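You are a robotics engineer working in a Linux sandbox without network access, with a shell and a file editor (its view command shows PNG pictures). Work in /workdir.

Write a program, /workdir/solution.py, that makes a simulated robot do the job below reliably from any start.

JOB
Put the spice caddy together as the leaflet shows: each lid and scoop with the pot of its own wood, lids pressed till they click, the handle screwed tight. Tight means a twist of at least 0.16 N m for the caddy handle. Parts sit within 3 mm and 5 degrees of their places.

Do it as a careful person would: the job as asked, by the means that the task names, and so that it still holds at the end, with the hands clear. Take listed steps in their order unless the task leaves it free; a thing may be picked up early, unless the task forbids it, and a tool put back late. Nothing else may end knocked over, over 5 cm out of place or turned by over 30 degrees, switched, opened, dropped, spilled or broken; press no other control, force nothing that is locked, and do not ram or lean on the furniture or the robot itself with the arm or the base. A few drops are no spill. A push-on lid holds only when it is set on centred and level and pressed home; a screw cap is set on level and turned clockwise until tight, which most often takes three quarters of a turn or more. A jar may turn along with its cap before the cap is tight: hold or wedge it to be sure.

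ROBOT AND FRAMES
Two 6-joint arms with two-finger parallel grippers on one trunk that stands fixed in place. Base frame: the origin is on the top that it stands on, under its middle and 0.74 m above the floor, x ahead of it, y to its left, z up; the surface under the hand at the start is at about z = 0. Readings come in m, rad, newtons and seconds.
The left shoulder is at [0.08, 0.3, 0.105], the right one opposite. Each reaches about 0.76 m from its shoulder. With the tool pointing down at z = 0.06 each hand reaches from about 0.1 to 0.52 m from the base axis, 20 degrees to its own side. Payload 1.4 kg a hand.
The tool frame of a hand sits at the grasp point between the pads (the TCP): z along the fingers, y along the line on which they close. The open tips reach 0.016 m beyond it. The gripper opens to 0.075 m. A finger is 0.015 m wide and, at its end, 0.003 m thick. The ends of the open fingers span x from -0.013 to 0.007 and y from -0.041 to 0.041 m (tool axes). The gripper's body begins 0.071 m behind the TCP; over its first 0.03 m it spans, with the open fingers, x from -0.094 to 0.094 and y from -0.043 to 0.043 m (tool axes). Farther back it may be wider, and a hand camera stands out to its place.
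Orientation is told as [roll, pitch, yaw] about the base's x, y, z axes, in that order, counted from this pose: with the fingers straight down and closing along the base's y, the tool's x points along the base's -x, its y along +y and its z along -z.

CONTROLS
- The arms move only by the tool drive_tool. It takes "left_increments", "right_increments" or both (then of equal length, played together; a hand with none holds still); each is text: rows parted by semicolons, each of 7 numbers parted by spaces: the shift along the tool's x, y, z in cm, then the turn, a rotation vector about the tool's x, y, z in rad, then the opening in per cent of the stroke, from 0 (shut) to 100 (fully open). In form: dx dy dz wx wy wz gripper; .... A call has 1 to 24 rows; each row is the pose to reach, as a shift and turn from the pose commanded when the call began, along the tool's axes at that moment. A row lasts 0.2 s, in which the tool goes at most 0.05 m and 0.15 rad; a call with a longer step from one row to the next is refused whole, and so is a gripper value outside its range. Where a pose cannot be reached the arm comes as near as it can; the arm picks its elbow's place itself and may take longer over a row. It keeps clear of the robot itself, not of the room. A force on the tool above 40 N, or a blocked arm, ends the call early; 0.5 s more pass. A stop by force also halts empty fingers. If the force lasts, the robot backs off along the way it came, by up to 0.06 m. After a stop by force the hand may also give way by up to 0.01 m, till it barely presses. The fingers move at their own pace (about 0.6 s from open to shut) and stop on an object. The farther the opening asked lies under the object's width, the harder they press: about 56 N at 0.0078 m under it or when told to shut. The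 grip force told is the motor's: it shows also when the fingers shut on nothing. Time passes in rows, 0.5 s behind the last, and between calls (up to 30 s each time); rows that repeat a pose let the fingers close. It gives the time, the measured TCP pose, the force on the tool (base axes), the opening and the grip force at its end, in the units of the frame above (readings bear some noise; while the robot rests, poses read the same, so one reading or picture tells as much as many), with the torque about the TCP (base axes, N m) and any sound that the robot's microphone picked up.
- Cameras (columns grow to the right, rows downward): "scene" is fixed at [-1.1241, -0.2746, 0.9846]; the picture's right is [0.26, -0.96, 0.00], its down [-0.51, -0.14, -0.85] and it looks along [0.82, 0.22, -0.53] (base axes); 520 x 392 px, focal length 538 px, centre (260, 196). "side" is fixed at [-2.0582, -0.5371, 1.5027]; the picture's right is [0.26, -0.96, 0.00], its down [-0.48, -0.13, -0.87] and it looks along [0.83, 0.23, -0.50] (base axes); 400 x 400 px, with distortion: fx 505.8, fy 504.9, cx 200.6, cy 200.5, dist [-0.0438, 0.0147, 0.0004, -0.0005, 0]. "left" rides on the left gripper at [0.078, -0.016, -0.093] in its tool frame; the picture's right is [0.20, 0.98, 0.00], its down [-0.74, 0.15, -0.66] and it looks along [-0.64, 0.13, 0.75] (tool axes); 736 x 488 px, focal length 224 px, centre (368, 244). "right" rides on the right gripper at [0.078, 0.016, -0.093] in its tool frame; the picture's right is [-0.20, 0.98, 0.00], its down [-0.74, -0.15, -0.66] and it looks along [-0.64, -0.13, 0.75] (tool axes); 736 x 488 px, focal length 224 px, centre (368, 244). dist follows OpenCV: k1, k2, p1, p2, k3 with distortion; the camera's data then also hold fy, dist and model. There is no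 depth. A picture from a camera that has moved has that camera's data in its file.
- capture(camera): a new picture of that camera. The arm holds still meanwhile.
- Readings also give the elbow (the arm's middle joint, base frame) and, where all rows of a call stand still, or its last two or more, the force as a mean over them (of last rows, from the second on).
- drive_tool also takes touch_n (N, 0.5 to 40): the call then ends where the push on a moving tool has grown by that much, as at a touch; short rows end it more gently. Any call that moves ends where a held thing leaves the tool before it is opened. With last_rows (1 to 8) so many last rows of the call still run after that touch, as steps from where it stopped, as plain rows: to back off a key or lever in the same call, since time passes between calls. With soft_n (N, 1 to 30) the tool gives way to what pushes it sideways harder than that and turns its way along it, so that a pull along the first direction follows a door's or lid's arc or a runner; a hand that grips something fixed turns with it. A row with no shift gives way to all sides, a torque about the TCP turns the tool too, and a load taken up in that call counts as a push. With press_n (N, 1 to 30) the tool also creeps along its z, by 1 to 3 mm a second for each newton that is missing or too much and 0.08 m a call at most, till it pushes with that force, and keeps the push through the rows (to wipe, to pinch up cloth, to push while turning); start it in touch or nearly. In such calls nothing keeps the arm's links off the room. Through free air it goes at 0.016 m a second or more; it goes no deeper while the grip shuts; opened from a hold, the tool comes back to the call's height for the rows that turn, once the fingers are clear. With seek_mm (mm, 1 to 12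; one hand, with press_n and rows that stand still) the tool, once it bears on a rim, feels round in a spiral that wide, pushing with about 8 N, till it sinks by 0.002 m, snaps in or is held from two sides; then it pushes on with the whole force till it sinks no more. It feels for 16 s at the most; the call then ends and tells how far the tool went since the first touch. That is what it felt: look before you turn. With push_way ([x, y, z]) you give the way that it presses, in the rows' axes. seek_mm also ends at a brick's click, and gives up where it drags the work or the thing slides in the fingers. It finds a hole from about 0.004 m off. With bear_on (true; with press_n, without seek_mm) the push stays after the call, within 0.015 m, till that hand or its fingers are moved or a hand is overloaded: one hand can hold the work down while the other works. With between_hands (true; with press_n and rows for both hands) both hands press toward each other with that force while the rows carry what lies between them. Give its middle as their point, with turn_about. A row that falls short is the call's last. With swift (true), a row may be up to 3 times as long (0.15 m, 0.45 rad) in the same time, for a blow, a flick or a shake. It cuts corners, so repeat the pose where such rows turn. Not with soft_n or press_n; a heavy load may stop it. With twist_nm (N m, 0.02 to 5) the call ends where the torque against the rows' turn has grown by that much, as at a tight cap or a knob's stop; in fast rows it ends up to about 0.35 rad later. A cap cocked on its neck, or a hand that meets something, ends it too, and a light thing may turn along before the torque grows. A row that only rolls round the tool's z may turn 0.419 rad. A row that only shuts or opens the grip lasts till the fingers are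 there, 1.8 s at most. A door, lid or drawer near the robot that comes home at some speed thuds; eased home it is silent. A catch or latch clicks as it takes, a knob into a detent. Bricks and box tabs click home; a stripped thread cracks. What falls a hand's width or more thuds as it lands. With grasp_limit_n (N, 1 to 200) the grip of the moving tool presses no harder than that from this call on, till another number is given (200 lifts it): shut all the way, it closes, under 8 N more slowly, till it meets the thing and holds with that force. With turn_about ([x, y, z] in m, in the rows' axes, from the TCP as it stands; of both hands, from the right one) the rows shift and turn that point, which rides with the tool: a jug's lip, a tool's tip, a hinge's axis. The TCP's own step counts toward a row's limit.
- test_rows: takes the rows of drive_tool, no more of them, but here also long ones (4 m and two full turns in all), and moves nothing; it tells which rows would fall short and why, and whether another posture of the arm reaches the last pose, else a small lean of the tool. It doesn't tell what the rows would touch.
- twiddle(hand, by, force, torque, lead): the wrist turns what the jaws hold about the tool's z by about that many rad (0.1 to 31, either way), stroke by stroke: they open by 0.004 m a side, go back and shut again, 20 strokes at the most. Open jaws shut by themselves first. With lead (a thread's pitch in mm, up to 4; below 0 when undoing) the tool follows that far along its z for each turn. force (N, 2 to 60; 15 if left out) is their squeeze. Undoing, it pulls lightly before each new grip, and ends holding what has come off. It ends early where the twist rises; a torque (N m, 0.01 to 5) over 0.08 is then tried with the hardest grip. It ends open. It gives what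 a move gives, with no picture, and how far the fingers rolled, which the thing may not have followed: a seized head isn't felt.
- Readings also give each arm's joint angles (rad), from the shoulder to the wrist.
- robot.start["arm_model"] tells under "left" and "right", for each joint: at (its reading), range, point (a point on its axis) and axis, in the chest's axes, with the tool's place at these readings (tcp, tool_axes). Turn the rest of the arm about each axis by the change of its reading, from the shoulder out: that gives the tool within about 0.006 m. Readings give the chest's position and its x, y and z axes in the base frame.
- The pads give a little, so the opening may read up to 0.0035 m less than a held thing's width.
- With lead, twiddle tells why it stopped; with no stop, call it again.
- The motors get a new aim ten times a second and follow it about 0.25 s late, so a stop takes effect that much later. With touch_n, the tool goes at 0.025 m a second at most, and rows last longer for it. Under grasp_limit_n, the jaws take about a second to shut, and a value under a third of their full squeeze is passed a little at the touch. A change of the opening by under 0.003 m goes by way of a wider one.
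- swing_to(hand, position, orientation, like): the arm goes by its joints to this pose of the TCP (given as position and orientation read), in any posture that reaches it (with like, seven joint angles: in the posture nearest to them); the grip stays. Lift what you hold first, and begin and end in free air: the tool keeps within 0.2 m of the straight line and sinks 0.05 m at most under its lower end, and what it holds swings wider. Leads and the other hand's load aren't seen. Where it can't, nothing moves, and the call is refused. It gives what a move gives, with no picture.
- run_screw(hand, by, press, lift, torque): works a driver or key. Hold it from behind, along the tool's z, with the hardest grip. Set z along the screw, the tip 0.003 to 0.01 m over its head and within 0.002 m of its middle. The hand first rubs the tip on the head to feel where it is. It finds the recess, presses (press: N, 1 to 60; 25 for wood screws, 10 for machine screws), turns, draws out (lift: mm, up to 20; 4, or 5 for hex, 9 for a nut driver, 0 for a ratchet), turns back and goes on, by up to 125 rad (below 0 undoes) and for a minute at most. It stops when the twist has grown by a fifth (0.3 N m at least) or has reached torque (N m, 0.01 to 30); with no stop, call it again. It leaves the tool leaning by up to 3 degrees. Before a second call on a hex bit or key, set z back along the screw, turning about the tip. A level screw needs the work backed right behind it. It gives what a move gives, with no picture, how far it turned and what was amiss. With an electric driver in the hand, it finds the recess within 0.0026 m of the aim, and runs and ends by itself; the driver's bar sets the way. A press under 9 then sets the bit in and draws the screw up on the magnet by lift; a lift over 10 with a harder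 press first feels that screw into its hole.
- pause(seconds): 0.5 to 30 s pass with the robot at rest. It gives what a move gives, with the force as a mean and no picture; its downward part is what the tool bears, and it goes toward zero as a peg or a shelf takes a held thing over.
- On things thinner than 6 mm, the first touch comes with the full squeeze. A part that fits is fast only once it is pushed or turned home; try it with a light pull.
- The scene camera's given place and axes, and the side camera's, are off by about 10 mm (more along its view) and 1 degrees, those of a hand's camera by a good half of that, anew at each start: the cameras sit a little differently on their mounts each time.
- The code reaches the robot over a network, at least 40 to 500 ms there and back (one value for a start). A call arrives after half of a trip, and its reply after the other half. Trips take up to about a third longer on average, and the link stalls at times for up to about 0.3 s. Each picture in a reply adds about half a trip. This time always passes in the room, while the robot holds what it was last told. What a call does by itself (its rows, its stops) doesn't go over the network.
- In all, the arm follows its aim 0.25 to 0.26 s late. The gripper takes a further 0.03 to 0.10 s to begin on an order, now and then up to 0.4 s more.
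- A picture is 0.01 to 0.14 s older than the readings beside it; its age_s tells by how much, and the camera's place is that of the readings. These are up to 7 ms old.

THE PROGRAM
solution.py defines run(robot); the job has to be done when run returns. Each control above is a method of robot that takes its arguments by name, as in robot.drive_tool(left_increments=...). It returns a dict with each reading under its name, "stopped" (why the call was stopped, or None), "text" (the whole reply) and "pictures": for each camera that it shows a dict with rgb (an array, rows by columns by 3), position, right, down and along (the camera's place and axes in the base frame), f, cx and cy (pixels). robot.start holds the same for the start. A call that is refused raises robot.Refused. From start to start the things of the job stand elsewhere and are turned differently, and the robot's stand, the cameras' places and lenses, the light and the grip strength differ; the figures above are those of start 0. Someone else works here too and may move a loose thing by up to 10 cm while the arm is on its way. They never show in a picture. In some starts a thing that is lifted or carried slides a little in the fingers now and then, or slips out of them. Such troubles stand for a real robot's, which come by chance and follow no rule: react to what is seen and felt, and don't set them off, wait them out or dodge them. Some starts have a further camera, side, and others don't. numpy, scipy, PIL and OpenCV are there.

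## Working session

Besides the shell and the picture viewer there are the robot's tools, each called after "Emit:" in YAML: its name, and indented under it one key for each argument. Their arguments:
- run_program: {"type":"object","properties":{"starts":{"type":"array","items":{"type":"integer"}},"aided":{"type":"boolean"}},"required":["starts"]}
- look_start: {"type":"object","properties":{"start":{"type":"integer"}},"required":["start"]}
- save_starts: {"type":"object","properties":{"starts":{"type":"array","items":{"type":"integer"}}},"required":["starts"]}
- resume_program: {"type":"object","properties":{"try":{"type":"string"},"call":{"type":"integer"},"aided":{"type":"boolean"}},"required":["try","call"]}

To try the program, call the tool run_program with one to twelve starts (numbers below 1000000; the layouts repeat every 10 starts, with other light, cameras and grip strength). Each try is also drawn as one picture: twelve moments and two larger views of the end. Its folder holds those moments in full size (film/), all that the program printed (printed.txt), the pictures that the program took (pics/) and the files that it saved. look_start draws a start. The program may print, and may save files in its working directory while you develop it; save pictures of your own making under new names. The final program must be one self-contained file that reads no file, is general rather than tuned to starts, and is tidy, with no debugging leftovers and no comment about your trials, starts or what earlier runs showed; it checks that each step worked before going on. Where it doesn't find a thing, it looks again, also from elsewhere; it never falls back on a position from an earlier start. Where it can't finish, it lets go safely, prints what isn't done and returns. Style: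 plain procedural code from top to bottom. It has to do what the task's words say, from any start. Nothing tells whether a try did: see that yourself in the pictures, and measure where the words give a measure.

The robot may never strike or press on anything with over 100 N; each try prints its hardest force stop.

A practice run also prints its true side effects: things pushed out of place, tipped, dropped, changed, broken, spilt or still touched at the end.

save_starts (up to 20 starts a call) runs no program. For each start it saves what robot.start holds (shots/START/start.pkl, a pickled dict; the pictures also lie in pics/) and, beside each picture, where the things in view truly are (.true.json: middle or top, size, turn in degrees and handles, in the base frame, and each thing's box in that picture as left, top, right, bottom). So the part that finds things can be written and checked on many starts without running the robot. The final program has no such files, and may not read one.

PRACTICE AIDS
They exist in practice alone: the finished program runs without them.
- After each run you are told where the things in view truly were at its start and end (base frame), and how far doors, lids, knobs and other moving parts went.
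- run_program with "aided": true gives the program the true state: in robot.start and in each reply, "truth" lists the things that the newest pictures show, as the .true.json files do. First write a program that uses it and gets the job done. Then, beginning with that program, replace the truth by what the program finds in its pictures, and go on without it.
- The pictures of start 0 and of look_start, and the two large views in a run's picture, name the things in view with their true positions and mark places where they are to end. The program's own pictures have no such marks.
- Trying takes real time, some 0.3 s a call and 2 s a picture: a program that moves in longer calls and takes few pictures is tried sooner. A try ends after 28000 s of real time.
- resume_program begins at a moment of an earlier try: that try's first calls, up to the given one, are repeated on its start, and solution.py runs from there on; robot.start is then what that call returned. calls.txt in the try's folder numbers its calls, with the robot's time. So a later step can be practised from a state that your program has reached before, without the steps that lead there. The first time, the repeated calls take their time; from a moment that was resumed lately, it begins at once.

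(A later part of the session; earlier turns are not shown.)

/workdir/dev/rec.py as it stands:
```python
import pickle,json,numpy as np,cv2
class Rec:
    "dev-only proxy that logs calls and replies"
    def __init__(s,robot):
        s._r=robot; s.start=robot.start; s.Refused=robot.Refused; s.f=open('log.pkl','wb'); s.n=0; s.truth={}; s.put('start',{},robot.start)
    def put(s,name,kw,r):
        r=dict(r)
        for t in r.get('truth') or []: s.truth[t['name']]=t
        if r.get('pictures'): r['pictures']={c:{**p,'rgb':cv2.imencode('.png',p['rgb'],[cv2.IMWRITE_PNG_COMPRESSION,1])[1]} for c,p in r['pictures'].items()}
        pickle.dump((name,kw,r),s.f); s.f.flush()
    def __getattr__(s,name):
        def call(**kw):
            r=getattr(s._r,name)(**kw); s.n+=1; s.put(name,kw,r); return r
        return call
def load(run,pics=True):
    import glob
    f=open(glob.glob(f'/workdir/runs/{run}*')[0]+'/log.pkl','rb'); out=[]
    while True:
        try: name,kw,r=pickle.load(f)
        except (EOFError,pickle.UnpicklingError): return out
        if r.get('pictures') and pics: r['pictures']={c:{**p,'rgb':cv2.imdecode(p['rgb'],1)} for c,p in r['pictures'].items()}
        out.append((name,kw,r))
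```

```bash
cd /workdir && cat src/70_move* src/75_look*
```

```text
# ---------------------------------------------------------------- keeping clear

# Balls that cover a finger (z, y beyond its pad, radius, the x of each) and the rest of the hand.
FINGER_BALLS = np.array([(x, y, z, r) for z, y, r, row in (
    (14, 1.4, 1.5, (-4.3, 0, 4.3)), (5, 2.4, 2.5, (-12, -5, 3.3)), (-4, 3.2, 3.5, (-20, -9, 2.5)),
    (-13, 4, 4.5, (-27, -17, -8, 1.5)), (-26, 7.5, 7, (-37, -24, -12, -1)), (-40, 11, 9.5, (-48, -33, -18, -3)),
    (-55, 15, 12, (-60, -42, -24, -6))) for x in row]) * MM
BODY_BALLS = np.array([(x, y, -80, 21) for x in (-75, -53, -31, -8) for y in (-24, 0, 24)]
                      + [(-44, 0, z, 38) for z in (-115, -145, -175)] + [(20, 0, -113, 14), (50, 0, -113, 14)]) * MM
TRUNK_BALLS = np.array([(0, 0, 0.02, 0.06), (0, 0, 0.07, 0.06)]
                       + [(-0.24 * (z - 0.1), 0, z, 0.04) for z in np.arange(0.1, 0.7, 0.03)])
FOOT_BALLS = np.array([(0, 0, z, 0.055) for z in (-0.08, -0.04, 0, 0.04)]
                      + [(x, y, -0.115, 0.03) for x in (-0.02, 0.02) for y in (-0.08, -0.05, 0.05, 0.08)])


def carried(poses, balls):
    """Balls (x, y, z, radius) given in the frame of these poses."""
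    centres = balls[:, :3] @ np.swapaxes(poses[..., :3, :3], -1, -2) + poses[..., None, :3, 3]
    return np.concatenate([centres, np.broadcast_to(balls[:, 3:], centres.shape[:-1] + (1,))], axis=-1)


def hand_balls(hand, opening):
    finger = FINGER_BALLS + [0, opening / 2, 0, 0]
    return np.vstack([finger, finger * [1, -1, 1, 1], BODY_BALLS, [(0.088, -0.016 * SIDES[hand], -0.108, 0.022)]])


def link_balls(hand, joints):
    upper, fore, wrist, _ = links(hand, joints)
    return np.concatenate([carried(pose, np.array([(0, 0, z, 0.05) for z in np.linspace(*span)]))
                           for pose, span in ((upper, (0.1, UPPER_ARM, 4)), (fore, (0.06, FOREARM, 5)),
                                              (wrist, (-WRIST, -WRIST, 1)))], axis=-2)


def part_balls(name):
    """Balls that cover a part, in its own frame."""
    points = SHAPES[name]["edges"]["at"]
    cells = np.unique(np.rint(points / (12 * MM)), axis=0, return_index=True)[1]
    return np.c_[points[cells], np.full(len(cells), 2 * MM)]


def gaps_to(form, pose, balls):
    """How far each ball is from a shape, up to 0.06 m."""
    x, y, z, length, width, rounding, height = form["blocks"].T
    points, gaps = apply(inv(pose), balls[..., :3]), np.full(balls.shape[:-1], 0.06)
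    extent = np.array([(np.abs(x) + length + rounding).max(), (np.abs(y) + width + rounding).max(), (z + height).max()])
    near = (np.abs(points) < extent + 0.06 + balls[..., 3:]).all(axis=-1)
    px, py, pz = points[near].T[..., None]
    aside = np.hypot(np.maximum(np.abs(px - x) - length, 0), np.maximum(np.abs(py - y) - width, 0)) - rounding
    above = np.abs(pz - z) - height
    distance = np.hypot(np.maximum(aside, 0), np.maximum(above, 0)) + np.minimum(np.maximum(aside, above), 0)
    gaps[near] = np.minimum(0.06, distance.min(axis=-1) - balls[near][:, 3])
    return gaps


def gaps_to_things(job, balls, but=()):
    """How far each ball is from each thing that stands about, or stood there when it was last seen."""
    poses = {**job.lost, **job.poses}
    return [gaps_to(SHAPES[name], poses[name], balls) for name in THINGS if name in poses and name not in but]


def room(job, balls, but=()):
    """How far each ball is from the nearest thing, up to 0.06 m."""
    return np.min([np.full(balls.shape[:-1], 0.06), *gaps_to_things(job, balls, but)], axis=0)


def robot_balls(other, joints):
    """What one hand has to keep clear of on the robot: the trunk, both arms' feet and the other arm."""
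    return np.vstack([TRUNK_BALLS, link_balls(other, joints), carried(tool_at(other, joints), hand_balls(other, STROKE)[-18:])]
                     + [carried(shift(*arm_base(side)), FOOT_BALLS) for side in SIDES])


def between(balls, others):
    """How far each ball is from the nearest of the others."""
    return (cdist(balls[..., :3].reshape(-1, 3), others[:, :3]) - others[:, 3]).min(axis=1).reshape(balls.shape[:-1]) - balls[..., 3]


def clearance(job, hand, joints, opening, load=None):
    """The gaps from the arm, the hand and its load to each obstacle, at each row of joint readings."""
    balls = hand_balls(hand, opening)
    if load:
        balls = np.vstack([balls, carried(load["pose"], part_balls(load["name"]))])
    balls, arm = carried(true_tool(job, hand, joints), balls), link_balls(hand, joints)
    gaps = [balls[..., 2] - balls[..., 3], between(balls, robot_balls(other_hand(hand), job.joints[other_hand(hand)])),
            between(arm, TRUNK_BALLS), *gaps_to_things(job, np.concatenate([balls, arm], axis=-2))]
    return np.stack([gap.min(axis=-1) for gap in gaps], axis=-1)


def pose_steps(poses):
    """The shift and the turn from each pose to the next."""
    cosine = (dot(poses[1:, :3, :3], poses[:-1, :3, :3]).sum(axis=-1) - 1) / 2
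    return norm(np.diff(poses[:, :3, 3], axis=0), axis=1), np.arccos(np.clip(cosine, -1, 1))


def joint_line(hand, start, end, stride, swing):
    """Joint angles from start to end, in steps of the tool no longer than a stride and a swing."""
    shifts, turns = pose_steps(tool_at(hand, np.linspace(start, end, 11)))
    return np.linspace(start, end, 1 + max(1, int(np.ceil(10 * max(shifts.max() / stride, turns.max() / swing)))))


def lookout(hand, bearing, pitch, shoulder=-0.3, wrist=1.48):
    """The arm drawn up, with its camera looking out over the table."""
    return np.array([-SIDES[hand] * bearing, shoulder, np.pi - pitch - shoulder - wrist, wrist, np.pi / 2, 0])


PARKED = {"left": lookout("left", 50 * DEG, 10 * DEG), "right": lookout("right", -20 * DEG, 10 * DEG)}


def find_route(job, hand, start, end):
    """The shortest way by up to two further postures that keeps clear of everything, or None."""
    load, bearings = job.held.get(hand), -SIDES[hand] * np.array([start[0], end[0]])
    opening = job.reply[hand + "_opening"] if load else job.openings[hand]
    vias = [lookout(hand, bearing, 15 * DEG, shoulder) for bearing in bearings for shoulder in (-0.3, -0.55)]
    vias += [np.minimum(joints_for(hand, raised(tool_at(hand, joints), rise)), HIGHEST - 0.07)
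             for joints in (start, end) for rise in (0.03, 0.06, 0.1, 0.15)]
    for choice in job.random.uniform([bearings.min() - 0.3, 0, -0.6, 0.9], [bearings.max() + 0.3, 0.7, 0.7, 1.48], (40, 4)):
        vias.append(np.r_[lookout(hand, *choice)[:4], (start[4:] + end[4:]) / 2])
    nodes = np.array([start, end] + [via for via in vias if leeway(np.array(via)) > 0.04])
    tools, gaps = tool_at(hand, nodes)[:, :3, 3], clearance(job, hand, nodes, opening, load)
    lengths = cdist(tools, tools) + 0.08 * cdist(nodes, nodes)
    least = {}

    def margin(a, b):
        """The margin that a stretch keeps; less is asked to an obstacle near a start or an end that has less to it."""
        if (a, b) not in least:
            line = joint_line(hand, nodes[a], nodes[b], 0.012, 0.1)
            gap = clearance(job, hand, line, opening, load)
            away = cdist(tool_at(hand, line)[:, :3, 3], tools[:2])[..., None]
            allowed = (gaps[:2] - 2 * MM + 0.15 * away).min(axis=1)
            least[a, b] = np.where(gap >= allowed, 1.0, gap).min()
        return least[a, b]

    for wanted in (0.022, 0.012, 0.005):
        free = [k for k in range(2, len(nodes)) if gaps[k].min() > wanted]
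        routes = [(0, 1)] + [(0, a, 1) for a in free] + [(0, a, b, 1) for a in free for b in free if a != b]
        for route in sorted(routes, key=lambda route: sum(lengths[a, b] for a, b in zip(route, route[1:]))):
            stretches = sorted(zip(route, route[1:]), key=lambda pair: min(pair) > 1)
            if all(margin(a, b) > wanted for a, b in stretches):
                return nodes[list(route)]
    return None


# ---------------------------------------------------------------- moving

class Setback(Exception):
    """A step did not work out, and has to be tried anew."""


# How far each joint's command runs ahead before friction lets the joint follow, and the torque per radian beyond that.
PLAY = np.array([2.3, 6.3, 6.7, 5.6, 3.9, 2.3]) * 1e-3
STIFFNESS = np.array([80, 80, 80, 10, 10, 10])


def drive(job, hand, line, touching=False, play=PLAY, **options):
    """Plays rows of joint readings, making up for the joints' play; gives why it was stopped, if it was.

    In free air, what a joint falls short is put down to friction, and the next call adds to it.
    While touching, it is put down to the touch, and the next call takes it back.
    """
    start = last = job.joints[hand]
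    orders, lead = [start + job.leads[hand]], np.clip(job.leads[hand], -play, play)
    for joints in line:
        moves = np.abs(joints - last) > 1.2e-3
        lead, last = np.where(moves, play * np.sign(joints - last), lead), np.where(moves, joints, last)
        orders += list(joint_line(hand, orders[-1], last + lead, 0.045, 0.14)[1:])
    poses, per_cent = tool_at(hand, orders), 100 * job.openings[hand] / STROKE
    for first in range(0, len(poses) - 1, 24):
        steps = [to_vector(inv(poses[first]) @ pose) for pose in poses[first + 1:first + 25]]
        rows = [" ".join(f"{number:.4f}" for number in (*100 * step[:3], *step[3:], per_cent)) for step in steps]
        try:
            job.reply = job.robot.drive_tool(**{hand + "_increments": "; ".join(rows)}, **options)
        except job.robot.Refused as refusal:
            raise Setback(f"a move of the {hand} arm was refused: {refusal}")
        job.heard.append(job.reply.get("heard", ""))
        if job.reply["stopped"]:
            break
    job.joints[hand] = joints_for(hand, read_pose(job.reply, hand))
    job.leads[hand] = orders[-1] - job.joints[hand]
    if not touching or job.reply["stopped"]:
        followed = (job.joints[hand] - start) * np.sign(lead) > 3e-3
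        job.leads[hand] = np.where(followed, PLAY * np.sign(lead), np.clip(job.leads[hand], -PLAY, PLAY))
    note("drive", hand[0], len(poses) - 1, options or "", "miss", (read_pose(job.reply, hand) - tool_at(hand, line[-1]))[:3, 3] / MM, "F", job.reply[hand + "_ft_force"], job.reply[hand + "_opening"], job.reply["stopped"] or "", {k: v for k, v in job.reply.items() if not k.startswith(("left", "right", "chest", "te", "time", "stopped", "pictures", "truth"))} or "")
    return job.reply["stopped"]


def follow(job, hand, line, rests=2, touching=False):
    """Goes along rows of joint readings, and comes to rest at the last."""
    if drive(job, hand, [*line] + [line[-1]] * rests, touching):
        raise Setback(f"the {hand} arm was stopped: {job.reply['stopped']}")


def travel(job, hand, joints):
    """Brings the arm into a posture, round whatever is in the way."""
    route = find_route(job, hand, job.joints[hand], joints)
    if route is None:
        raise Setback(f"there is no clear way for the {hand} arm")
    note("travel", hand, len(route), (joints / DEG).round())
    follow(job, hand, np.vstack([joint_line(hand, a, b, 0.035, 0.12) for a, b in zip(route, route[1:])])[1:])
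    if norm((tool_at(hand, job.joints[hand]) - tool_at(hand, joints))[:3, 3]) > 0.03:
        raise Setback(f"the {hand} arm did not get where it was sent")


def straight(job, hand, tool, stride=0.012):
    """The joint readings on the tool's straight way to a pose."""
    now = true_tool(job, hand)
    step = to_vector(inv(now) @ tool)
    count = 1 + int(max(norm(step[:3]) / stride, norm(step[3:]) / 0.08))
    line = joints_to_reach(job, hand, np.array([now @ to_pose(step * k / count) for k in range(1, count + 1)]))
    if np.isnan(line).any():
        raise Setback(f"the {hand} arm cannot reach that far")
    return line


def nudge(job, hand, tool, point, touching=False, pace=0.012):
    """Eases the tool toward a pose, caring most for where a point of it comes to be sideways.

    A joint that turns back lands less surely than one that goes on, so it is left still where the others can make up for it.
    """
    joints = job.joints[hand]
    wanted = straight(job, hand, tool)[-1] - joints
    levers = levers_of(true_tool(job, hand, joints + wanted + NUDGES) @ shift(*point))
    levers /= np.array([0.3 * MM, 0.3 * MM, 1.2 * MM, 0.5 * DEG, 0.5 * DEG, 0.7 * DEG])[:, None]
    choices = []
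    for free in map(np.array, product([False, True], repeat=6)):
        step = np.zeros(6)
        step[free] = np.linalg.lstsq(levers[:, free], levers @ wanted, rcond=None)[0]
        scatter = free * (0.5e-3 + 0.25 * np.abs(PLAY * np.sign(step) - np.clip(job.leads[hand], -PLAY, PLAY)))
        choices.append((np.sum((levers @ (step - wanted)) ** 2) + np.sum((levers * scatter) ** 2), step))
    step = min(choices, key=lambda choice: choice[0])[1]
    follow(job, hand, np.linspace(joints, joints + step, 3 + int(np.abs(step).max() / pace))[1:], 2, touching)


def relax(job, hand):
    """Takes back the part of the command that presses on something."""
    drive(job, hand, [job.joints[hand]] * 2, True, 0 * PLAY)


def bearing_down(job, hand, joints, point, force):
    """The joint angles to ask for so that, at these, a point of the tool presses straight down with a force."""
    return joints - force * levers_of(true_tool(job, hand, joints + NUDGES) @ shift(*point))[2] / STIFFNESS


def set_fingers(job, hand, opening, **options):
    job.openings[hand] = min(opening, STROKE)
    drive(job, hand, [job.joints[hand]], True, **options)


# ---------------------------------------------------------------- looking

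LOOKOUTS = {"left": [(70, 35), (15, 35), (-45, 35), (-85, 10), (-10, 10), (65, 10)],
            "right": [(0, 35), (55, 35), (95, 10), (20, 10)]}


def park(job, hand):
    if np.abs(job.joints[hand] - PARKED[hand]).max() > 0.15:
        travel(job, hand, PARKED[hand])


def take_view(job, hand):
    """Takes a picture; another one if the hand has not come to rest."""
    for _ in range(3):
        view = make_view(job, hand, job.robot.capture(camera=hand)["pictures"][hand])
        moved = norm((tool_at(hand, view["joints"]) - tool_at(hand, job.joints[hand]))[:3, 3])
        job.leads[hand] = job.leads[hand] + job.joints[hand] - view["joints"]
        job.joints[hand] = view["joints"]
        if moved < 2 * MM:
            break
    attend(job, view)
    note("VIEW")
    return view


def check_things(job, view, but=None):
    """Learns from the things near the camera, the plainest first; gives those that it has seen."""
    camera = camera_of(job, view)[:3, 3]
    names = [name for name in standing(job) if name != but and norm(job.poses[name][:3, 3] - camera) < 0.45]
    return [name for name in sorted(names, key=lambda name: -showing(job, view, name)) if sight(job, view, name)]


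def viewpoint(job, hand, point, distance):
    """A posture in which the hand's camera looks down on a point, unlike those tried lately; and what speaks against it."""
    base = arm_base(hand)
    aside, out, up, pitch, spin = (grid.ravel() for grid in np.meshgrid(
        [-0.35, 0, 0.35], np.arange(0.14, 0.63, 0.06), [0.1, 0.14, 0.19, 0.25] if "board" in job.poses else [0.21, 0.26], np.arange(0, 51, 10) * DEG, [-1.0, 0, 1.0]))
    bearing = np.arctan2(*(point - base)[1::-1]) + aside
    tools = shift(base[0] + out * np.cos(bearing), base[1] + out * np.sin(bearing), up) @ facing(bearing + spin, pitch)
    joints, cameras = joints_to_reach(job, hand, tools), tools @ job.mounts[hand]
    rays, seen = point - cameras[:, :3, 3], (inv(cameras) @ np.r_[point, 1])[:, :3]
    costs = ((np.log(norm(rays, axis=1) / distance) / 0.25) ** 2 + (np.arccos(-unit(rays)[:, 2]) / 0.6) ** 2
             + (1 - unit(seen) @ unit(np.array([0, -0.4, 1]))) / 0.04 + 0.2 * spin ** 2)
    for earlier in job.viewpoints[-6:]:
        costs += 4 * np.exp(-(norm(cameras[:, :3, 3] - earlier, axis=1) / 0.06) ** 2)
    best = np.argsort(np.where(leeway(joints) > 0.08, costs, np.inf))[:80]
    sight_lines = np.concatenate([np.linspace(cameras[best, :3, 3], point, 12, axis=1)[:, :-2], np.zeros((80, 10, 1))], axis=2)
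    costs = costs[best] + 10 * (np.minimum(room(job, sight_lines), between(sight_lines, TRUNK_BALLS)).min(axis=1) < 0.01)
    costs[clearance(job, hand, joints[best], STROKE, job.held.get(hand)).min(axis=1) < 0.03] = np.inf
    return joints[best[np.argmin(costs)]], costs.min()


def look_down_on(job, point, distance):
    """Takes a picture of a point from nearby, with the hand that suits it better."""
    choices = {hand: viewpoint(job, hand, point, distance) for hand in job.held or SIDES}
    hand = min(choices, key=lambda hand: choices[hand][1])
    if not np.isfinite(choices[hand][1]):
        raise Setback("no hand can get a closer look")
    park(job, other_hand(hand))
    if hand not in job.held:
        job.openings[hand] = STROKE
    job.viewpoints.append((true_tool(job, hand, choices[hand][0]) @ job.mounts[hand])[:3, 3])
    travel(job, hand, choices[hand][0])
    return take_view(job, hand)


def look_round(job):
    """Takes pictures of the whole table with both hands, from other places each time."""
    views, aside = [], (0, 14, -14)[job.rounds % 3]
    job.rounds += 1
    for hand, lookouts in LOOKOUTS.items():
        for bearing, pitch in lookouts:
            with suppress(Setback):
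                travel(job, hand, lookout(hand, (bearing + aside) * DEG, pitch * DEG))
                views.append(take_view(job, hand))
    return views


def get_ready(job):
    """Draws both arms up, and gets to know their cameras; gives the pictures taken."""
    views = [make_view(job, hand, job.robot.start["pictures"][hand]) for hand in SIDES]
    for hand in SIDES:
        bearing = -SIDES[hand] * job.joints[hand][0]
        follow(job, hand, straight(job, hand, shift(*true_tool(job, hand)[:2, 3], 0.16) @ facing(bearing, 8 * DEG), 0.03), 0)
        follow(job, hand, [lookout(hand, bearing, 25 * DEG)], 0)
    for _ in range(3):
        views += look_round(job)
        own = {hand: [view for view in views if view["hand"] == hand] for hand in SIDES}
        if all(measure_mount(job, hand, own[hand]) for hand in SIDES):
            for hand in SIDES:
                measure_table_colour(job, hand, own[hand])
            return views
    raise Setback("the hand cameras do not show the fingers")


def weed_out(job, views):
    """Learns from the pictures, the richest first, and forgets the loose things that they do not bear out; gives their places."""
    votes, places = dict.fromkeys(standing(job), 0), []
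    for view in sorted(views, key=lambda view: -sum(showing(job, view, name) > 20 for name in votes)):
        attend(job, view)
        for name in sorted(votes, key=lambda name: -showing(job, view, name)):
            votes[name] += {None: 0, True: 3, False: -1}[sight(job, view, name)]
    for name in votes:
        if votes[name] <= 0 and name in ["board", *loose_parts(job)]:
            note("weeded", name)
            places.append(job.poses[name][:3, 3])
            give_up_on(job, name)
            if name != "board":
                del job.lost[name]
    return places


def loose_parts(job):
    return [name for name in PLACES if name not in job.fitted + [held["name"] for held in job.held.values()]]


def search_near(job, point, distance):
    """Looks from nearby for the things that are missing."""
    view = look_down_on(job, point * [1, 1, 0], distance)
    check_things(job, view)
    if "board" not in job.poses:
        find_board(job, [view])
    for least in (0.8, 0.62):
        find_parts(job, [view], loose_parts(job), least, fallen=True)


def take_stock(job, views, wanted):
    """Finds what is not yet known in pictures of the whole table; while a wanted thing is missing, looks closer at what is unexplained."""
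    if "board" not in job.poses:
        find_board(job, [view for view in views if view["hand"] == "left"]) or find_board(job, views)
    weed_out(job, views)
    find_table(job, views)
    for name, find in (("leaflet", find_leaflet), ("rest", find_rest)):
        if name not in job.poses:
            find(job, views)
    for least in (0.8, 0.6):
        unexplained = find_parts(job, views, loose_parts(job), least)
    for hand in SIDES:  # early fits, with few things known, may have been misleading
        job.doubt[STATES[hand], STATES[hand]] += OFFSET_DOUBT / 2
        job.doubt[STATES[hand + " base"], STATES[hand + " base"]] += BASE_DOUBT / 2
    for name in standing(job):
        if name not in job.fitted:
            loosen(job, name, on_table(6 * MM, 3 * DEG))
    points, visited = weed_out(job, views) + unexplained, []
    if "board" in job.poses:
        points += list(apply(job.poses["board"], [(-0.07, -0.02, 0), (0.07, -0.02, 0)]))
    for point in points:
        if not set(wanted) <= set(job.poses) and all(norm(point - other) > 0.06 for other in visited):
            visited.append(point)
            with suppress(Setback):
                search_near(job, point, 0.2)


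def search(job, name):
    """Finds a thing anew: round where it last was, then all over the table."""
    for distance in (0.28, 0.2, 0.33):
        if name in job.lost and name not in job.poses:
            with suppress(Setback):
                search_near(job, job.lost[name][:3, 3], distance)
    if name not in job.poses:
        for hand in SIDES:
            park(job, hand)
        take_stock(job, look_round(job), [name])
    if name not in job.poses:
        raise Setback(f"the {name} is not to be found")
```

```bash
cd /workdir && cat src/80_grasp* src/90_job*
```

```text
# ---------------------------------------------------------------- choosing how to hold a part

PAD = np.array([-1, 0, 8]) * MM
HOVER = 45 * MM
PICK_SPARE, PLACE_SPARE = 20 * MM, 8 * MM


def grasp(point, spin, pitch, floor, width, cost=0.0):
    """The tool's pose in a part's frame with the pads at a point, their tips above a floor; in mm and degrees."""
    pitch = pitch * DEG
    height = max(point[2], floor + 7.5 * np.cos(pitch) + max(6.8 * np.sin(pitch), -4 * np.sin(pitch)))
    return {"pose": shift(point[0] * MM, point[1] * MM, height * MM) @ facing(spin * DEG, pitch) @ shift(*-PAD),
            "width": width * MM, "cost": cost}


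def grasps_of(name, lie=0):
    """The ways to hold a part that stands upright, or that lies at an angle."""
    kind, pitches = SHAPES[name]["kind"], (-40, -30, -20, -10, 0, 10, 20, 30, 38, 46, 52, 57)
    across = 2 * WOODS[name.split()[0]][0] if kind in ("pot", "lid") else 32
    if lie:
        x, z, width = {"handle": (0, 95, across), "pot": (0, 25, across), "lid": (0, 8, across), "scoop": (-26, 5.5, 18)}[kind]
        level = turn("y", lie * DEG)
        floor = apply(level, corners_of(SHAPES[name]))[:, 2].min() / MM + 2.5
        holds = [grasp(apply(level, (x, 0, z)), spin, pitch, floor, width) for spin in (0, 180) for pitch in pitches]
        return [dict(hold, pose=inv(level) @ hold["pose"]) for hold in holds]
    if kind == "handle":
        return [grasp((0, 0, 95), 0, pitch, 0, across) for pitch in pitches + (62, 68)]
    if kind == "pot":
        return [grasp((0, 0, height), 0, pitch, 0, across, cost) for height, cost in ((33, 0.0), (42, 0.5)) for pitch in pitches]
    if kind == "lid":
        return [grasp((0, 0, 24), 0, pitch, 16, 18.4) for pitch in pitches]
    holds = ((-9.5, 180, 4, 15, 0.0), (19.5, 0, 7, 30, 0.5), (19.5, 180, 7, 30, 0.5), (-26, 0, 3.5, 18, 1.2), (-26, 180, 3.5, 18, 1.2))
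    return [grasp((x, 0, 0), spin, pitch, floor, width, cost) for x, spin, floor, width, cost in holds for pitch in pitches[:-1]]


def drawn_up(tool, rise):
    """The tool raised, and drawn back a little the way that its fingers point."""
    return shift(-0.6 * rise * tool[..., 0, 2], -0.6 * rise * tool[..., 1, 2], rise) @ tool


def stance_gaps(job, hand, name, joints, opening, width):
    """The gaps that the arm keeps on its way to each stance: to all things, and from its fingertips to what they reach down to."""
    tools, arm = true_tool(job, hand, joints), link_balls(hand, joints[0])
    tips = hand_balls(hand, opening)[:, 2] > -5 * MM
    body, open_tips = (carried(tools, hand_balls(hand, opening)[which]) for which in (~tips, tips))
    gaps = [room(job, body), body[..., 2] - body[..., 3], room(job, open_tips, [name, "board", "rest"]),
            between(body, robot_balls(other_hand(hand), PARKED[other_hand(hand)])) - 5 * MM,
            room(job, arm)[None], between(arm, TRUNK_BALLS)[None] - 5 * MM]
    low = np.concatenate([open_tips[0], carried(tools[0], hand_balls(hand, width)[tips])], axis=-2)
    below = np.minimum(room(job, low, [name]), low[..., 2] - low[..., 3])
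    return np.min([gap.min(axis=(0, 2)) for gap in gaps], axis=0), below.min(axis=-1)


def stance_costs(job, hand, name, tools, width, picking):
    """What speaks against having the tool at each of these poses, with the part between its fingers."""
    costs, opening = np.full(len(tools), np.inf), min(STROKE, width + (PICK_SPARE if picking else PLACE_SPARE))
    way = [(drawn_up if picking else raised)(tools, rise) for rise in (0, HOVER / 2, HOVER)]
    joints = joints_to_reach(job, hand, np.array(way))
    play = leeway(joints).min(axis=0)
    good = play > 0.03
    if good.any():
        joints, play, tools = joints[:, good], play[good], tools[good]
        gap, below = stance_gaps(job, hand, name, joints, opening, width)
        sight_line = np.c_[np.linspace(job.mounts[hand][:3, 3], PAD, 8)[:-2], np.full(6, 0.0)]
        view = room(job, carried(tools, sight_line), [name]).min(axis=-1)
        slant = np.arccos(np.clip(-tools[:, 2, 2], -1, 1))
        costs[good] = (np.where(gap < -2 * MM, np.inf, 3 * ramp(gap, 12 * MM, 2 * MM) ** 2) + 2 * ramp(play, 0.25, 0.06) ** 2
                       + 15 * ramp(gap, 2 * MM, -2 * MM) + 15 * ramp(play, 0.06, 0.03) + 16 * ramp(below, 3 * MM, -7 * MM)
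                       + 2 * ramp(view, 20 * MM, 0) + (slant / 0.6) ** 2 + (tools[:, 2, 0] > 0) * slant
                       + 0.2 * (joints[0, :, 5] / 1.5) ** 2 + (joints[0, :, 4] - np.pi / 2) ** 2)
    return costs


def stances(job, hand, name, pose, grasps, picking):
    """For each grasp of a part at a pose: the best pose of the tool, and what speaks against it.

    A round part may be taken from any side. A scoop may be put down leaning a little, and then settles.
    """
    leans = np.array([0] if picking else [0, -7, 7, -13, 13]) * DEG
    variants = turn("z", np.arange(24) * 15 * DEG) if SHAPES[name]["round"] else turn("x", leans)
    tools = pose @ variants @ np.array([grasp["pose"] for grasp in grasps])[:, None]
    costs, widths = np.zeros(tools.shape[:2]), np.array([grasp["width"] for grasp in grasps])
    for width in set(widths):
        chosen = tools[widths == width]
        costs[widths == width] = stance_costs(job, hand, name, chosen.reshape(-1, 4, 4), width, picking).reshape(chosen.shape[:2])
    costs += (np.arccos(variants[:, 2, 2]) / (10 * DEG)) ** 2
    return tools[np.arange(len(grasps)), costs.argmin(axis=1)], costs.min(axis=1)


def pose_costs(job, name, pose, grasps, picking):
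    """What speaks against each hand and grasp at a part's pose."""
    return np.array([stances(job, hand, name, pose, grasps, picking)[1] for hand in SIDES])


def free_spots(job, name, near, angles):
    """Poses near a point in which a part, turned by any of these angles, could be put down on the open table."""
    inland = cv2.erode(job.table.astype(np.uint8), np.ones((29, 29))) > 0
    points = CELLS[::8, ::8][(inland & (cv2.blur(job.bare.astype(np.float32), (15, 15)) > 0.6))[::8, ::8]]
    balls = np.c_[points, np.full(len(points), 0.01), np.full(len(points), 0.03)]
    good = (room(job, balls, [name]) > 0.03) & (between(balls, robot_balls("right", PARKED["right"])) > 0.03)
    good &= np.abs(norm(points - arm_base("left")[:2], axis=1) - 0.35) < 0.17
    points = points[good][np.argsort(norm(points[good] - near[:2], axis=1))][:40:2]
    return [shift(*point) @ pose for point in points for angle in angles for pose in resting_poses(name, angle)[::3]]


def plan_move(job, name, place):
    """The hand and the grasp for a part, and the spot where it is put down if it cannot go straight to its place.

    A part that has fallen over is first of all righted on the table.
    """
    pose, detour = job.poses[name], 3 + 6 * job.detours.count(name)
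    lie = lie_of(name, pose)
    grasps = grasps_of(name, lie)
    goals = free_spots(job, name, pose[:3, 3], RIGHTING[SHAPES[name]["kind"]][lie]) if lie else [place]
    theres = np.array([2 * pose_costs(job, name, goal, grasps, False) + 8 * tilt_of(goal) for goal in goals])
    here, there = pose_costs(job, name, pose, grasps, True), theres.min(axis=0, initial=np.inf)
    extra = np.array([grasp["cost"] for grasp in grasps])
    for side, index in job.tried:  # what has just failed is less likely to be chosen again
        here[side] += 0.5 + 1.5 * (np.arange(len(grasps)) == index)
    plans = [((here + there + extra).min(), here + there + extra, None)]
    if plans[0][0] > 1 + detour + here.min() + there.min():
        for spot in free_spots(job, name, pose[:3, 3], [lie]):
            halfway = pose_costs(job, name, spot, grasps, True) + extra
            plans.append((detour + (here + halfway).min() + (halfway + there).min(), here + halfway, spot))
    cost, costs, spot = min(plans, key=lambda plan: plan[0])
    if not np.isfinite(cost):
        give_up_on(job, name)
        raise Setback(f"no hand can take the {name} to its place")
    hand, index = np.unravel_index(np.argmin(costs), costs.shape)
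    if lie and spot is None:
        spot = goals[np.argmin(theres[:, hand, index])]
    job.tried.append((hand, index))
    note("plan", name, list(SIDES)[hand], index, "direct" if spot is None else (spot[:2, 3] * 100, round(tilt_of(spot) / DEG)), round(plans[0][0], 1), round(cost, 1), round(here.min(), 1), round(there.min(), 1), lie)
    return list(SIDES)[hand], grasps[index], spot


# ---------------------------------------------------------------- picking up and putting down

# How far a part is let into its place, or over it.
ENTRY = {"handle": 14 * MM, "pot": 8 * MM, "lid": 6.5 * MM, "scoop": 12 * MM}
HELD_DOUBT = np.diag(np.square([3 * MM, 0.7 * MM, 3 * MM, 2 * DEG, 6 * DEG, 2 * DEG]))


def look_at(job, name, view):
    """Finds a thing that may have been moved in a picture, and learns from all that it shows; gives what it has seen."""
    signs = sorted([name] + (job.fitted if name == "board" else []), key=lambda sign: -showing(job, view, sign))
    for across in (1.5 * MM, 10 * MM):
        loosen(job, name, on_table(across, across / 0.12))
        for sign in signs[:3]:
            if sight(job, view, sign):
                return [sign] + check_things(job, view, sign)
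    give_up_on(job, name)
    raise Setback(f"the {name} is not where it was")


def held_pose(job, hand):
    return true_tool(job, hand) @ job.held[hand]["pose"]


def lose_held(job, hand):
    """Notes that the part has left the fingers about here."""
    pose = shift(*held_pose(job, hand)[:2, 3])
    job.lost[job.held.pop(hand)["name"]] = pose


def lift(job, hand, tool):
    """Raises the tool to a pose, unless it turns out to drag the caddy along."""
    start, line = job.joints[hand], straight(job, hand, tool, 8 * MM)
    follow(job, hand, line[:3])
    note("lift", job.reply[hand + "_mean force"])
    if job.reply[hand + "_mean force"][2] < -5.5:
        follow(job, hand, [line[0], start], touching=True)
        set_fingers(job, hand, job.reply[hand + "_opening"] + (PLACE_SPARE if hand in job.held else -3 * MM))
        if hand in job.held:
            lose_held(job, hand)
        raise Setback(f"the {hand} hand is caught")
    if len(line) > 3:
        follow(job, hand, line[3:])


def open_fingers(job, hand, opening):
    """Opens the fingers; where something is in their way, a little higher up."""
    for _ in range(4):
        relax(job, hand)
        set_fingers(job, hand, opening)
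        if job.reply[hand + "_opening"] > job.openings[hand] - 2.5 * MM:
            return
        set_fingers(job, hand, job.reply[hand + "_opening"] - 1 * MM)
        follow(job, hand, straight(job, hand, raised(true_tool(job, hand), 3 * MM)))
    raise Setback(f"the {hand} fingers do not open")


def close_fingers(job, hand, name, width):
    set_fingers(job, hand, 0)
    note("gripped", name, job.reply[hand + "_opening"], width, job.reply[hand + "_finger_force"])
    if not -5 * MM < job.reply[hand + "_opening"] - width < 4 * MM:
        open_fingers(job, hand, width + PICK_SPARE)
        raise Setback(f"the fingers did not close on the {name} as they should")


def grip(job, hand, name, grasp, spot):
    """Closes the fingers on a part that is bound for a spot on the table, or else for its place."""
    park(job, other_hand(hand))
    tool = stances(job, hand, name, job.poses[name], [grasp], True)[0][0]
    hold = inv(job.poses[name]) @ tool
    job.openings[hand] = min(STROKE, grasp["width"] + PICK_SPARE)
    travel(job, hand, joints_to_reach(job, hand, drawn_up(tool, HOVER)))
    for rises in ((30, 18), (8, 0)):
        look_at(job, "board" if name in job.fitted else name, take_view(job, hand))
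        for rise in rises:
            nudge(job, hand, drawn_up(job.poses[name] @ hold, rise * MM), PAD)
    for _ in range(2):
        if norm((true_tool(job, hand) - job.poses[name] @ hold)[:3, 3]) > 2 * MM:
            nudge(job, hand, job.poses[name] @ hold, PAD)
    note("at grasp", to_vector(inv(job.poses[name] @ hold) @ true_tool(job, hand)) / [MM, MM, MM, DEG, DEG, DEG])
    close_fingers(job, hand, name, grasp["width"])
    lie = lie_of(name, job.poses[name])
    pose = inv(true_tool(job, hand)) @ job.poses.pop(name)
    job.lost.pop(name, None)
    job.held[hand] = {"name": name, "pose": shift(y=-apply(pose @ hold, PAD)[1]) @ pose, "lie": lie, "spot": spot,
                      "setbacks": 0, "seated": name in job.fitted}
    job.fitted = [part for part in job.fitted if part != name]


def measure_held(job, view, afresh=False):
    """Finds how the part lies in the fingers. It is taken to lie as before unless the picture clearly says otherwise."""
    hand = view["hand"]
    held = job.held[hand]
    form, guess, others = SHAPES[held["name"]], inv(job.mounts[hand]) @ held["pose"], in_the_way(job, view, held["name"])
    lever = adjoint(inv(held["pose"]) @ shift(*PAD))
    spread = lever @ HELD_DOUBT @ lever.T
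    seen = fit(view, form, guess, spread / 100, others, (2, 2))
    note("   held tight", round(seen["support"], 2), round(seen["count"]), to_vector(inv(guess) @ seen["pose"]) / [MM, MM, MM, DEG, DEG, DEG])
    if afresh or seen["support"] < 0.8:
        moved = fit_widely(view, form, guess, spread, others)
        note("   held wide", round(moved["support"], 2), round(moved["count"]), to_vector(inv(guess) @ moved["pose"]) / [MM, MM, MM, DEG, DEG, DEG])
        if moved["support"] > seen["support"] + (0 if afresh else 0.2):
            seen = moved
    if seen["support"] < 0.5:
        raise Setback(f"the {held['name']} is not to be seen in the fingers")
    held["pose"] = job.mounts[hand] @ seen["pose"]


def ease_to(job, hand, pose, touching=False):
    """Eases the held part toward a pose."""
    held = job.held[hand]["pose"]
    nudge(job, hand, pose @ inv(held), held[:3, 3], touching)


def stance_with_load(job, hand, pose):
    """The best pose of the tool for having the held part at a pose, and what speaks against it."""
    held = job.held[hand]
    grasp = {"pose": inv(held["pose"]), "width": job.reply[hand + "_opening"]}
    return [result[0] for result in stances(job, hand, held["name"], pose, [grasp], False)]


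def carry(job, hand, pose, rise):
    """Carries the held part to above a pose; gives that pose, turned as it suits the arm if the part is round."""
    held = job.held[hand]
    tool, cost = stance_with_load(job, hand, pose)
    if not np.isfinite(cost):
        held["setbacks"] += 2
        raise Setback(f"the {held['name']} cannot be put down as it is held")
    travel(job, hand, joints_to_reach(job, hand, raised(tool, rise)))
    return tool @ held["pose"]


def place_of(job, name):
    """The pose in which a part belongs: a lid on its pot, anything else on the board."""
    if SHAPES[name]["kind"] != "lid":
        return job.poses["board"] @ PLACES[name]
    pot = name.replace("lid", "pot")
    return shift(*(job.poses[pot] @ inv(PLACES[pot]) @ PLACES[name])[:3, 3])


def line_up(job, hand, name):
    """Brings the held part to just above its place; gives its pose in that place."""
    entry = ENTRY[SHAPES[name]["kind"]]
    spin = inv(place_of(job, name)) @ carry(job, hand, place_of(job, name), entry + 25 * MM)
    for rises in ((18, 12), (7, 3), (10, 6, 3), (10, 6, 3)):
        view = take_view(job, hand)
        look_at(job, "board", view)
        measure_held(job, view)
        seat = place_of(job, name) @ spin
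        for rise in rises:
            ease_to(job, hand, raised(seat, entry + rise * MM))
        miss = to_vector(inv(seat) @ held_pose(job, hand))
        note("line up", miss / [MM, MM, MM, DEG, DEG, DEG])
        if rises[-1] == 3 and norm(miss[:2]) < 1.2 * MM:
            break
    return seat


def lower(job, hand, seat, depth):
    """Lowers the held part onto its seat, aiming a little deeper; gives how far above the seat it has come to rest."""
    follow(job, hand, straight(job, hand, raised(seat, -depth) @ inv(job.held[hand]["pose"]), 4 * MM), touching=True)
    note("lowered", to_vector(inv(seat) @ held_pose(job, hand)) / [MM, MM, MM, DEG, DEG, DEG])
    return (held_pose(job, hand) - seat)[2, 3]


def let_go(job, hand, pose, on=None):
    """Stops pressing, opens the fingers a little, and rises clear of the part without brushing it."""
    tool = true_tool(job, hand)
    way = UP - tool[2, 1] * tool[:3, 1]
    open_fingers(job, hand, job.reply[hand + "_opening"] + PLACE_SPARE)
    name = job.held.pop(hand)["name"]
    believe(job, name, pose, doubt(1.5 * MM, 1.5 * MM, 2 * DEG, 3 * DEG), on)
    job.fitted += [name] if on else []
    job.tried.clear()
    lift(job, hand, shift(*HOVER * way) @ tool)


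def handy_spot(job, hand):
    """A free spot nearby where the held part can be put down as it is held, as nearly upright as can be."""
    name, lie = job.held[hand]["name"], job.held[hand]["lie"]
    spots = free_spots(job, name, held_pose(job, hand)[:3, 3], [lie, *RIGHTING[SHAPES[name]["kind"]].get(lie, [])])
    if not spots:
        raise Setback("there is no free spot on the table")
    return min(spots, key=lambda spot: stance_with_load(job, hand, spot)[1] + 4 * tilt_of(spot))


def put_aside(job, hand, spot):
    """Puts the held part on the table. One that is let go at a tilt falls over, and has to be found again."""
    name, seat = job.held[hand]["name"], carry(job, hand, spot, 25 * MM)
    view = take_view(job, hand)
    with suppress(Setback):
        measure_held(job, view)
    check_things(job, view)
    if lower(job, hand, seat, 4 * MM) > 12 * MM:
        job.bare[norm(CELLS - spot[:2, 3], axis=-1) < 0.05] = False
        job.held[hand]["spot"] = handy_spot(job, hand)
        raise Setback("something is in the way on the table")
    job.detours.append(name)
    let_go(job, hand, shift(*(held_pose(job, hand) - seat)[:2, 3]) @ spot)
    if tilt_of(spot) > 5 * DEG:
        forget(job, name)
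```

```bash
cd /workdir && cat src/95_run* dev/devrun.py dev/core.py; cp -r src dev/src_bak4
```

```text
# ---------------------------------------------------------------- putting the caddy together

TIGHT = 0.27      # N m beyond the twist that the loose handle takes
THREAD = 1.25 * MM
MOST_SETBACKS = 14


def press_lid(job, hand, seat):
    """Presses the lid straight down, ever harder, until it clicks."""
    point = job.held[hand]["pose"][:3, 3]
    for force in (6, 10, 14, 18, 23, 28):
        follow(job, hand, [bearing_down(job, hand, job.joints[hand], point, force)], 3, True)
        note("press", force, job.reply[hand + "_mean force"], job.heard[-1])
        if "snap" in " ".join(job.heard):
            return
    raise Setback("the lid did not click")


def stroke_range(job, hand, seat, hold):
    """The angles about the stud between which the arm can carry its hold on the handle."""
    angles = np.arange(-12, 13) * 10 * DEG
    blocked = ~np.isfinite(stance_costs(job, hand, "handle", seat @ turn("z", angles) @ hold, 32 * MM, False))
    return (max([-2.2, *angles[blocked & (angles < 0)]]) + 10 * DEG, min([2.2, *angles[blocked & (angles > 0)]]) - 10 * DEG)


def screw_handle(job, hand, seat):
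    """Turns the handle down its stud, stroke by stroke, until it is tight."""
    hold = inv(job.held[hand]["pose"])
    height = (inv(seat) @ held_pose(job, hand))[2, 3]
    last, first = stroke_range(job, hand, seat, hold)
    note("strokes", last / DEG, first / DEG, height / MM)
    if first - last < 20 * DEG:
        raise Setback("there is no room to turn the handle")
    angle, turned, tightened, twists, gain = 0.0, 0.0, 0.0, [0.05], 0.0
    job.held[hand]["seated"] = True

    def way(start, end):
        angles = np.linspace(start, end, 2 + int(abs(end - start) / 0.12))[1:]
        sunk = min(THREAD * turned / 2 / np.pi, max(height, 0))
        return joints_to_reach(job, hand, raised(seat, height - sunk) @ turn("z", angles) @ hold)

    while gain < TIGHT:
        if turned > 7 * 2 * np.pi or tightened > 35 * DEG:
            raise Setback("the handle does not get tight")
        if angle < last + 2 * DEG:
            open_fingers(job, hand, 46 * MM)
            follow(job, hand, way(angle, first))
            close_fingers(job, hand, "handle", 32 * MM)
            angle = first
        step = min(np.clip(TIGHT + 0.05 - gain, 3 * DEG, 20 * DEG), angle - last)
        force = 4 if gain < 0.08 else 10
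        follow(job, hand, [bearing_down(job, hand, joints, PAD, force) for joints in way(angle, angle - step)], 0, True)
        angle, turned = angle - step, turned + step
        twists.append(job.reply[hand + "_torque"][2])
        gain = twists[-1] - np.median(twists)
        tightened += step * (gain > 0.15)
        note("turned", round(turned / DEG), twists[-1], (inv(seat) @ held_pose(job, hand))[:3, 3] / MM)


FASTENINGS = {"handle": screw_handle, "lid": press_lid}


def misplacement(job, name):
    """How far a part is from its place, as a share of what is allowed."""
    miss = inv(job.poses["board"] @ PLACES[name]) @ job.poses[name]
    angle = tilt_of(miss) if SHAPES[name]["round"] else norm(to_vector(miss)[3:])
    note("placed", name, to_vector(miss) / [MM, MM, MM, DEG, DEG, DEG])
    return max(norm(miss[:3, 3]) / (3 * MM), angle / (5 * DEG))


def check_fitted(job, name, seen):
    """Checks that a part sits in its place; while what has been seen leaves that in doubt, looks at it from elsewhere."""
    for distance in (0.2, 0.17, 0.24):
        if name not in seen or misplacement(job, name) > 0.85:
            loosen(job, name, doubt(1.5 * MM, 1.5 * MM, 2 * DEG, 3 * DEG))
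            seen += look_at(job, "board", look_down_on(job, job.poses[name][:3, 3], distance))
    if name in seen and misplacement(job, name) <= 1:
        job.unsure.discard(name)
    elif name in job.fast:  # pulling on it would take the caddy or the pot along
        job.unsure.add(name)
    else:
        job.fitted.remove(name)
        raise Setback(f"the {name} does not sit in its place")


def put_in(job, hand, name):
    """Lowers the held part into its place, and all round that as long as it lands on a rim; gives its pose there."""
    kind = SHAPES[name]["kind"]
    seat = line_up(job, hand, name)
    job.heard.clear()
    for aside in [np.zeros(3), *circle(1.8, 0, count=6)[[0, 3, 1, 4, 2, 5]]]:
        aim = shift(*aside) @ seat
        if aside.any():
            ease_to(job, hand, raised(aim, ENTRY[kind] + 3 * MM))
        gap = lower(job, hand, aim, {"handle": -2, "lid": 0}.get(kind, 3) * MM)
        if gap < {"handle": 9, "pot": 4.5, "lid": 5, "scoop": 6}[kind] * MM:
            return aim
    raise Setback(f"the {name} did not go into its place")


def fit_part(job, hand, name):
    """Puts the held part into its place, makes it fast, and checks it."""
    held = job.held[hand]
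    if held["seated"]:
        seat = raised(held_pose(job, hand), (place_of(job, name) - held_pose(job, hand))[2, 3])
    else:
        seat = put_in(job, hand, name)
    if SHAPES[name]["kind"] in FASTENINGS:
        FASTENINGS[SHAPES[name]["kind"]](job, hand, seat)
        job.fast.append(name)
    held["seated"] = True
    let_go(job, hand, place_of(job, name), "board")
    check_fitted(job, name, look_at(job, "board", take_view(job, hand)))


def undone(job):
    """The parts that are not yet in their places and fast, in the leaflet's order."""
    return [name for name in PLACES if name not in (job.fast if SHAPES[name]["kind"] in FASTENINGS else job.fitted)]


def advance(job, name):
    """Brings a part into its place, or to where it can be taken there from."""
    for needed in ["board"] + [name] * (not job.held):
        if needed not in job.poses:
            search(job, needed)
    if not job.held:
        hand, grasp, spot = plan_move(job, name, place_of(job, name))
        grip(job, hand, name, grasp, spot)
        if not job.held[hand]["seated"]:
            lift(job, hand, drawn_up(true_tool(job, hand), HOVER))
            measure_held(job, take_view(job, hand), True)
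    [(hand, held)] = job.held.items()
    if held["name"] != name or held["setbacks"] > 3:
        put_aside(job, hand, handy_spot(job, hand))
    elif held["spot"] is not None:
        put_aside(job, hand, held["spot"])
    else:
        fit_part(job, hand, name)


def check_caddy(job):
    """Looks the whole caddy over once more. The pots are hidden by their lids, which are fast on them."""
    if "board" not in job.poses:
        search(job, "board")
    for name in job.fitted:
        loosen(job, name, doubt(0.7 * MM, 0.7 * MM, 1 * DEG, 2 * DEG))
    seen = look_at(job, "board", look_down_on(job, job.poses["board"][:3, 3], 0.27))
    for name in PLACES:
        if SHAPES[name]["kind"] != "pot":
            check_fitted(job, name, seen)


def recover(job):
    """After a setback: notes a part that has left the fingers, leaves one that is seated, and lifts the hands clear."""
    for hand, held in list(job.held.items()):
        held["setbacks"] += 1
        relax(job, hand)
        if held["seated"]:
            let_go(job, hand, place_of(job, held["name"]), "board")
        elif job.reply[hand + "_opening"] < 4 * MM:
            lose_held(job, hand)
    for hand in SIDES:
        height = 0.16 if "board" in job.poses else 0.2
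        tools = raised(true_tool(job, hand), np.arange(0.01, height - true_tool(job, hand)[2, 3], 0.01))
        tools = tools[np.cumprod(leeway(joints_to_reach(job, hand, tools)) > 0.03) > 0]
        if len(tools):
            lift(job, hand, tools[-1])


def assemble(job):
    """Fits part after part and checks the whole; a step that has too many setbacks ends the work."""
    setbacks, upset = [], False
    while True:
        step = (undone(job) + ["whole caddy"])[0]
        if setbacks.count(step) + job.detours.count(step) > MOST_SETBACKS:
            raise Setback(f"too much has gone wrong with the {step}")
        note("STEP", step)
        try:
            if upset:
                recover(job)
            elif undone(job):
                advance(job, step)
            else:
                return check_caddy(job)
            upset = False
        except Setback as setback:
            print(f"Trying again: {setback}.")
            note("SETBACK", setback)
            setbacks.append(step)
            upset = True


def set_down_here(job, hand):
    """Lowers the held part until it rests on whatever is under it, and lets go."""
    drop = held_pose(job, hand)[2, 3]
    drive(job, hand, straight(job, hand, raised(true_tool(job, hand), -drop), 5 * MM), True, touch_n=10)
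    let_go(job, hand, held_pose(job, hand))


def finish(job):
    """Puts down whatever is still held, and draws both hands clear."""
    for attempt in range(4):
        try:
            if attempt or job.held:
                recover(job)
            for hand in list(job.held):
                if attempt < 2:
                    put_aside(job, hand, handy_spot(job, hand))
                else:
                    set_down_here(job, hand)
            for hand in SIDES:
                park(job, hand)
            return
        except Setback as setback:
            print(f"While finishing, {setback}.")


def run(robot):
    job = new_job(robot)
    try:
        take_stock(job, get_ready(job), PLACES)
        assemble(job)
    except Setback as setback:
        print(f"Giving up: {setback}.")
    finish(job)
    if undone(job):
        print(f"Not done: {', '.join(undone(job))}.")
    if job.unsure:
        print(f"Made fast, but not seen to sit right: {', '.join(sorted(job.unsure))}.")
    if not undone(job) and not job.unsure:
        print("The caddy is put together.")
"dev helpers: logging, checkpoints"
import core
from core import *
from rec import Rec
import pickle,os,traceback,gzip,time
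def start(robot,ck=None):
    robot=Rec(robot); f=open('notes.txt','w'); box=[]
    def note(*a):
        if a[0] in('VIEW','STEP') and box: checkpoint(box[0])
        if a[0]=='VIEW': return
        with np.printoptions(precision=1):
            f.write('%d %s\n'%(robot.n+robot.n0,' '.join(str(round(x,4) if isinstance(x,float) else x) for x in a))); f.flush()
    core.note=note; robot.n0=0
    if ck:
        job=pickle.load(gzip.open(glob.glob(f'/workdir/runs/{ck[0]}*')[0]+f'/ck{ck[1]}.pkl.gz','rb')); robot.n0=ck[1]; job.robot=robot
        for k,v in vars(new_job(type('R',(),{'start':job.reply}))).items(): hasattr(job,k) or setattr(job,k,v)
    else: job=new_job(robot)
    open('n0.txt','w').write(str(robot.n0)); box.append(job)
    return job
def checkpoint(job,tag=''):
    r,p=job.robot,job.reply; job.robot=None; job.reply={k:v for k,v in p.items() if k!='pictures'}
    with gzip.open(f'ck{r.n+r.n0}.pkl.gz','wb',compresslevel=1) as f: pickle.dump(job,f)
    job.robot,job.reply=r,p
    if tag: core.note('CHECKPOINT',tag)
def say(*a): core.note(*a)
def told(job): return job.reply['text'].split('chest axes')[1][60:].replace('\n','|')
def truth(job,*names): 
    t=job.robot.truth; return str([(t[n]['centre'],t[n]['yaw'],t[n]['tilt']) for n in names if n in t])
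def whole(robot,most=4,ck=None):
    core.MOST_SETBACKS=most; t0=time.time(); job=start(robot,ck); real=core.new_job; core.new_job=lambda r:job
    if ck: assemble(job); finish(job)
    else: core.run(robot)
    say('END',round(time.time()-t0),round(time.process_time()))
import glob
NOTES=[]
def note(*a): NOTES.append(' '.join(str(x) for x in a))
for _f in sorted(glob.glob('/workdir/src/[0-9]*.py')): exec(compile(open(_f).read(),_f,'exec'))
np.set_printoptions(precision=4,suppress=True,linewidth=170,legacy='1.25')
```

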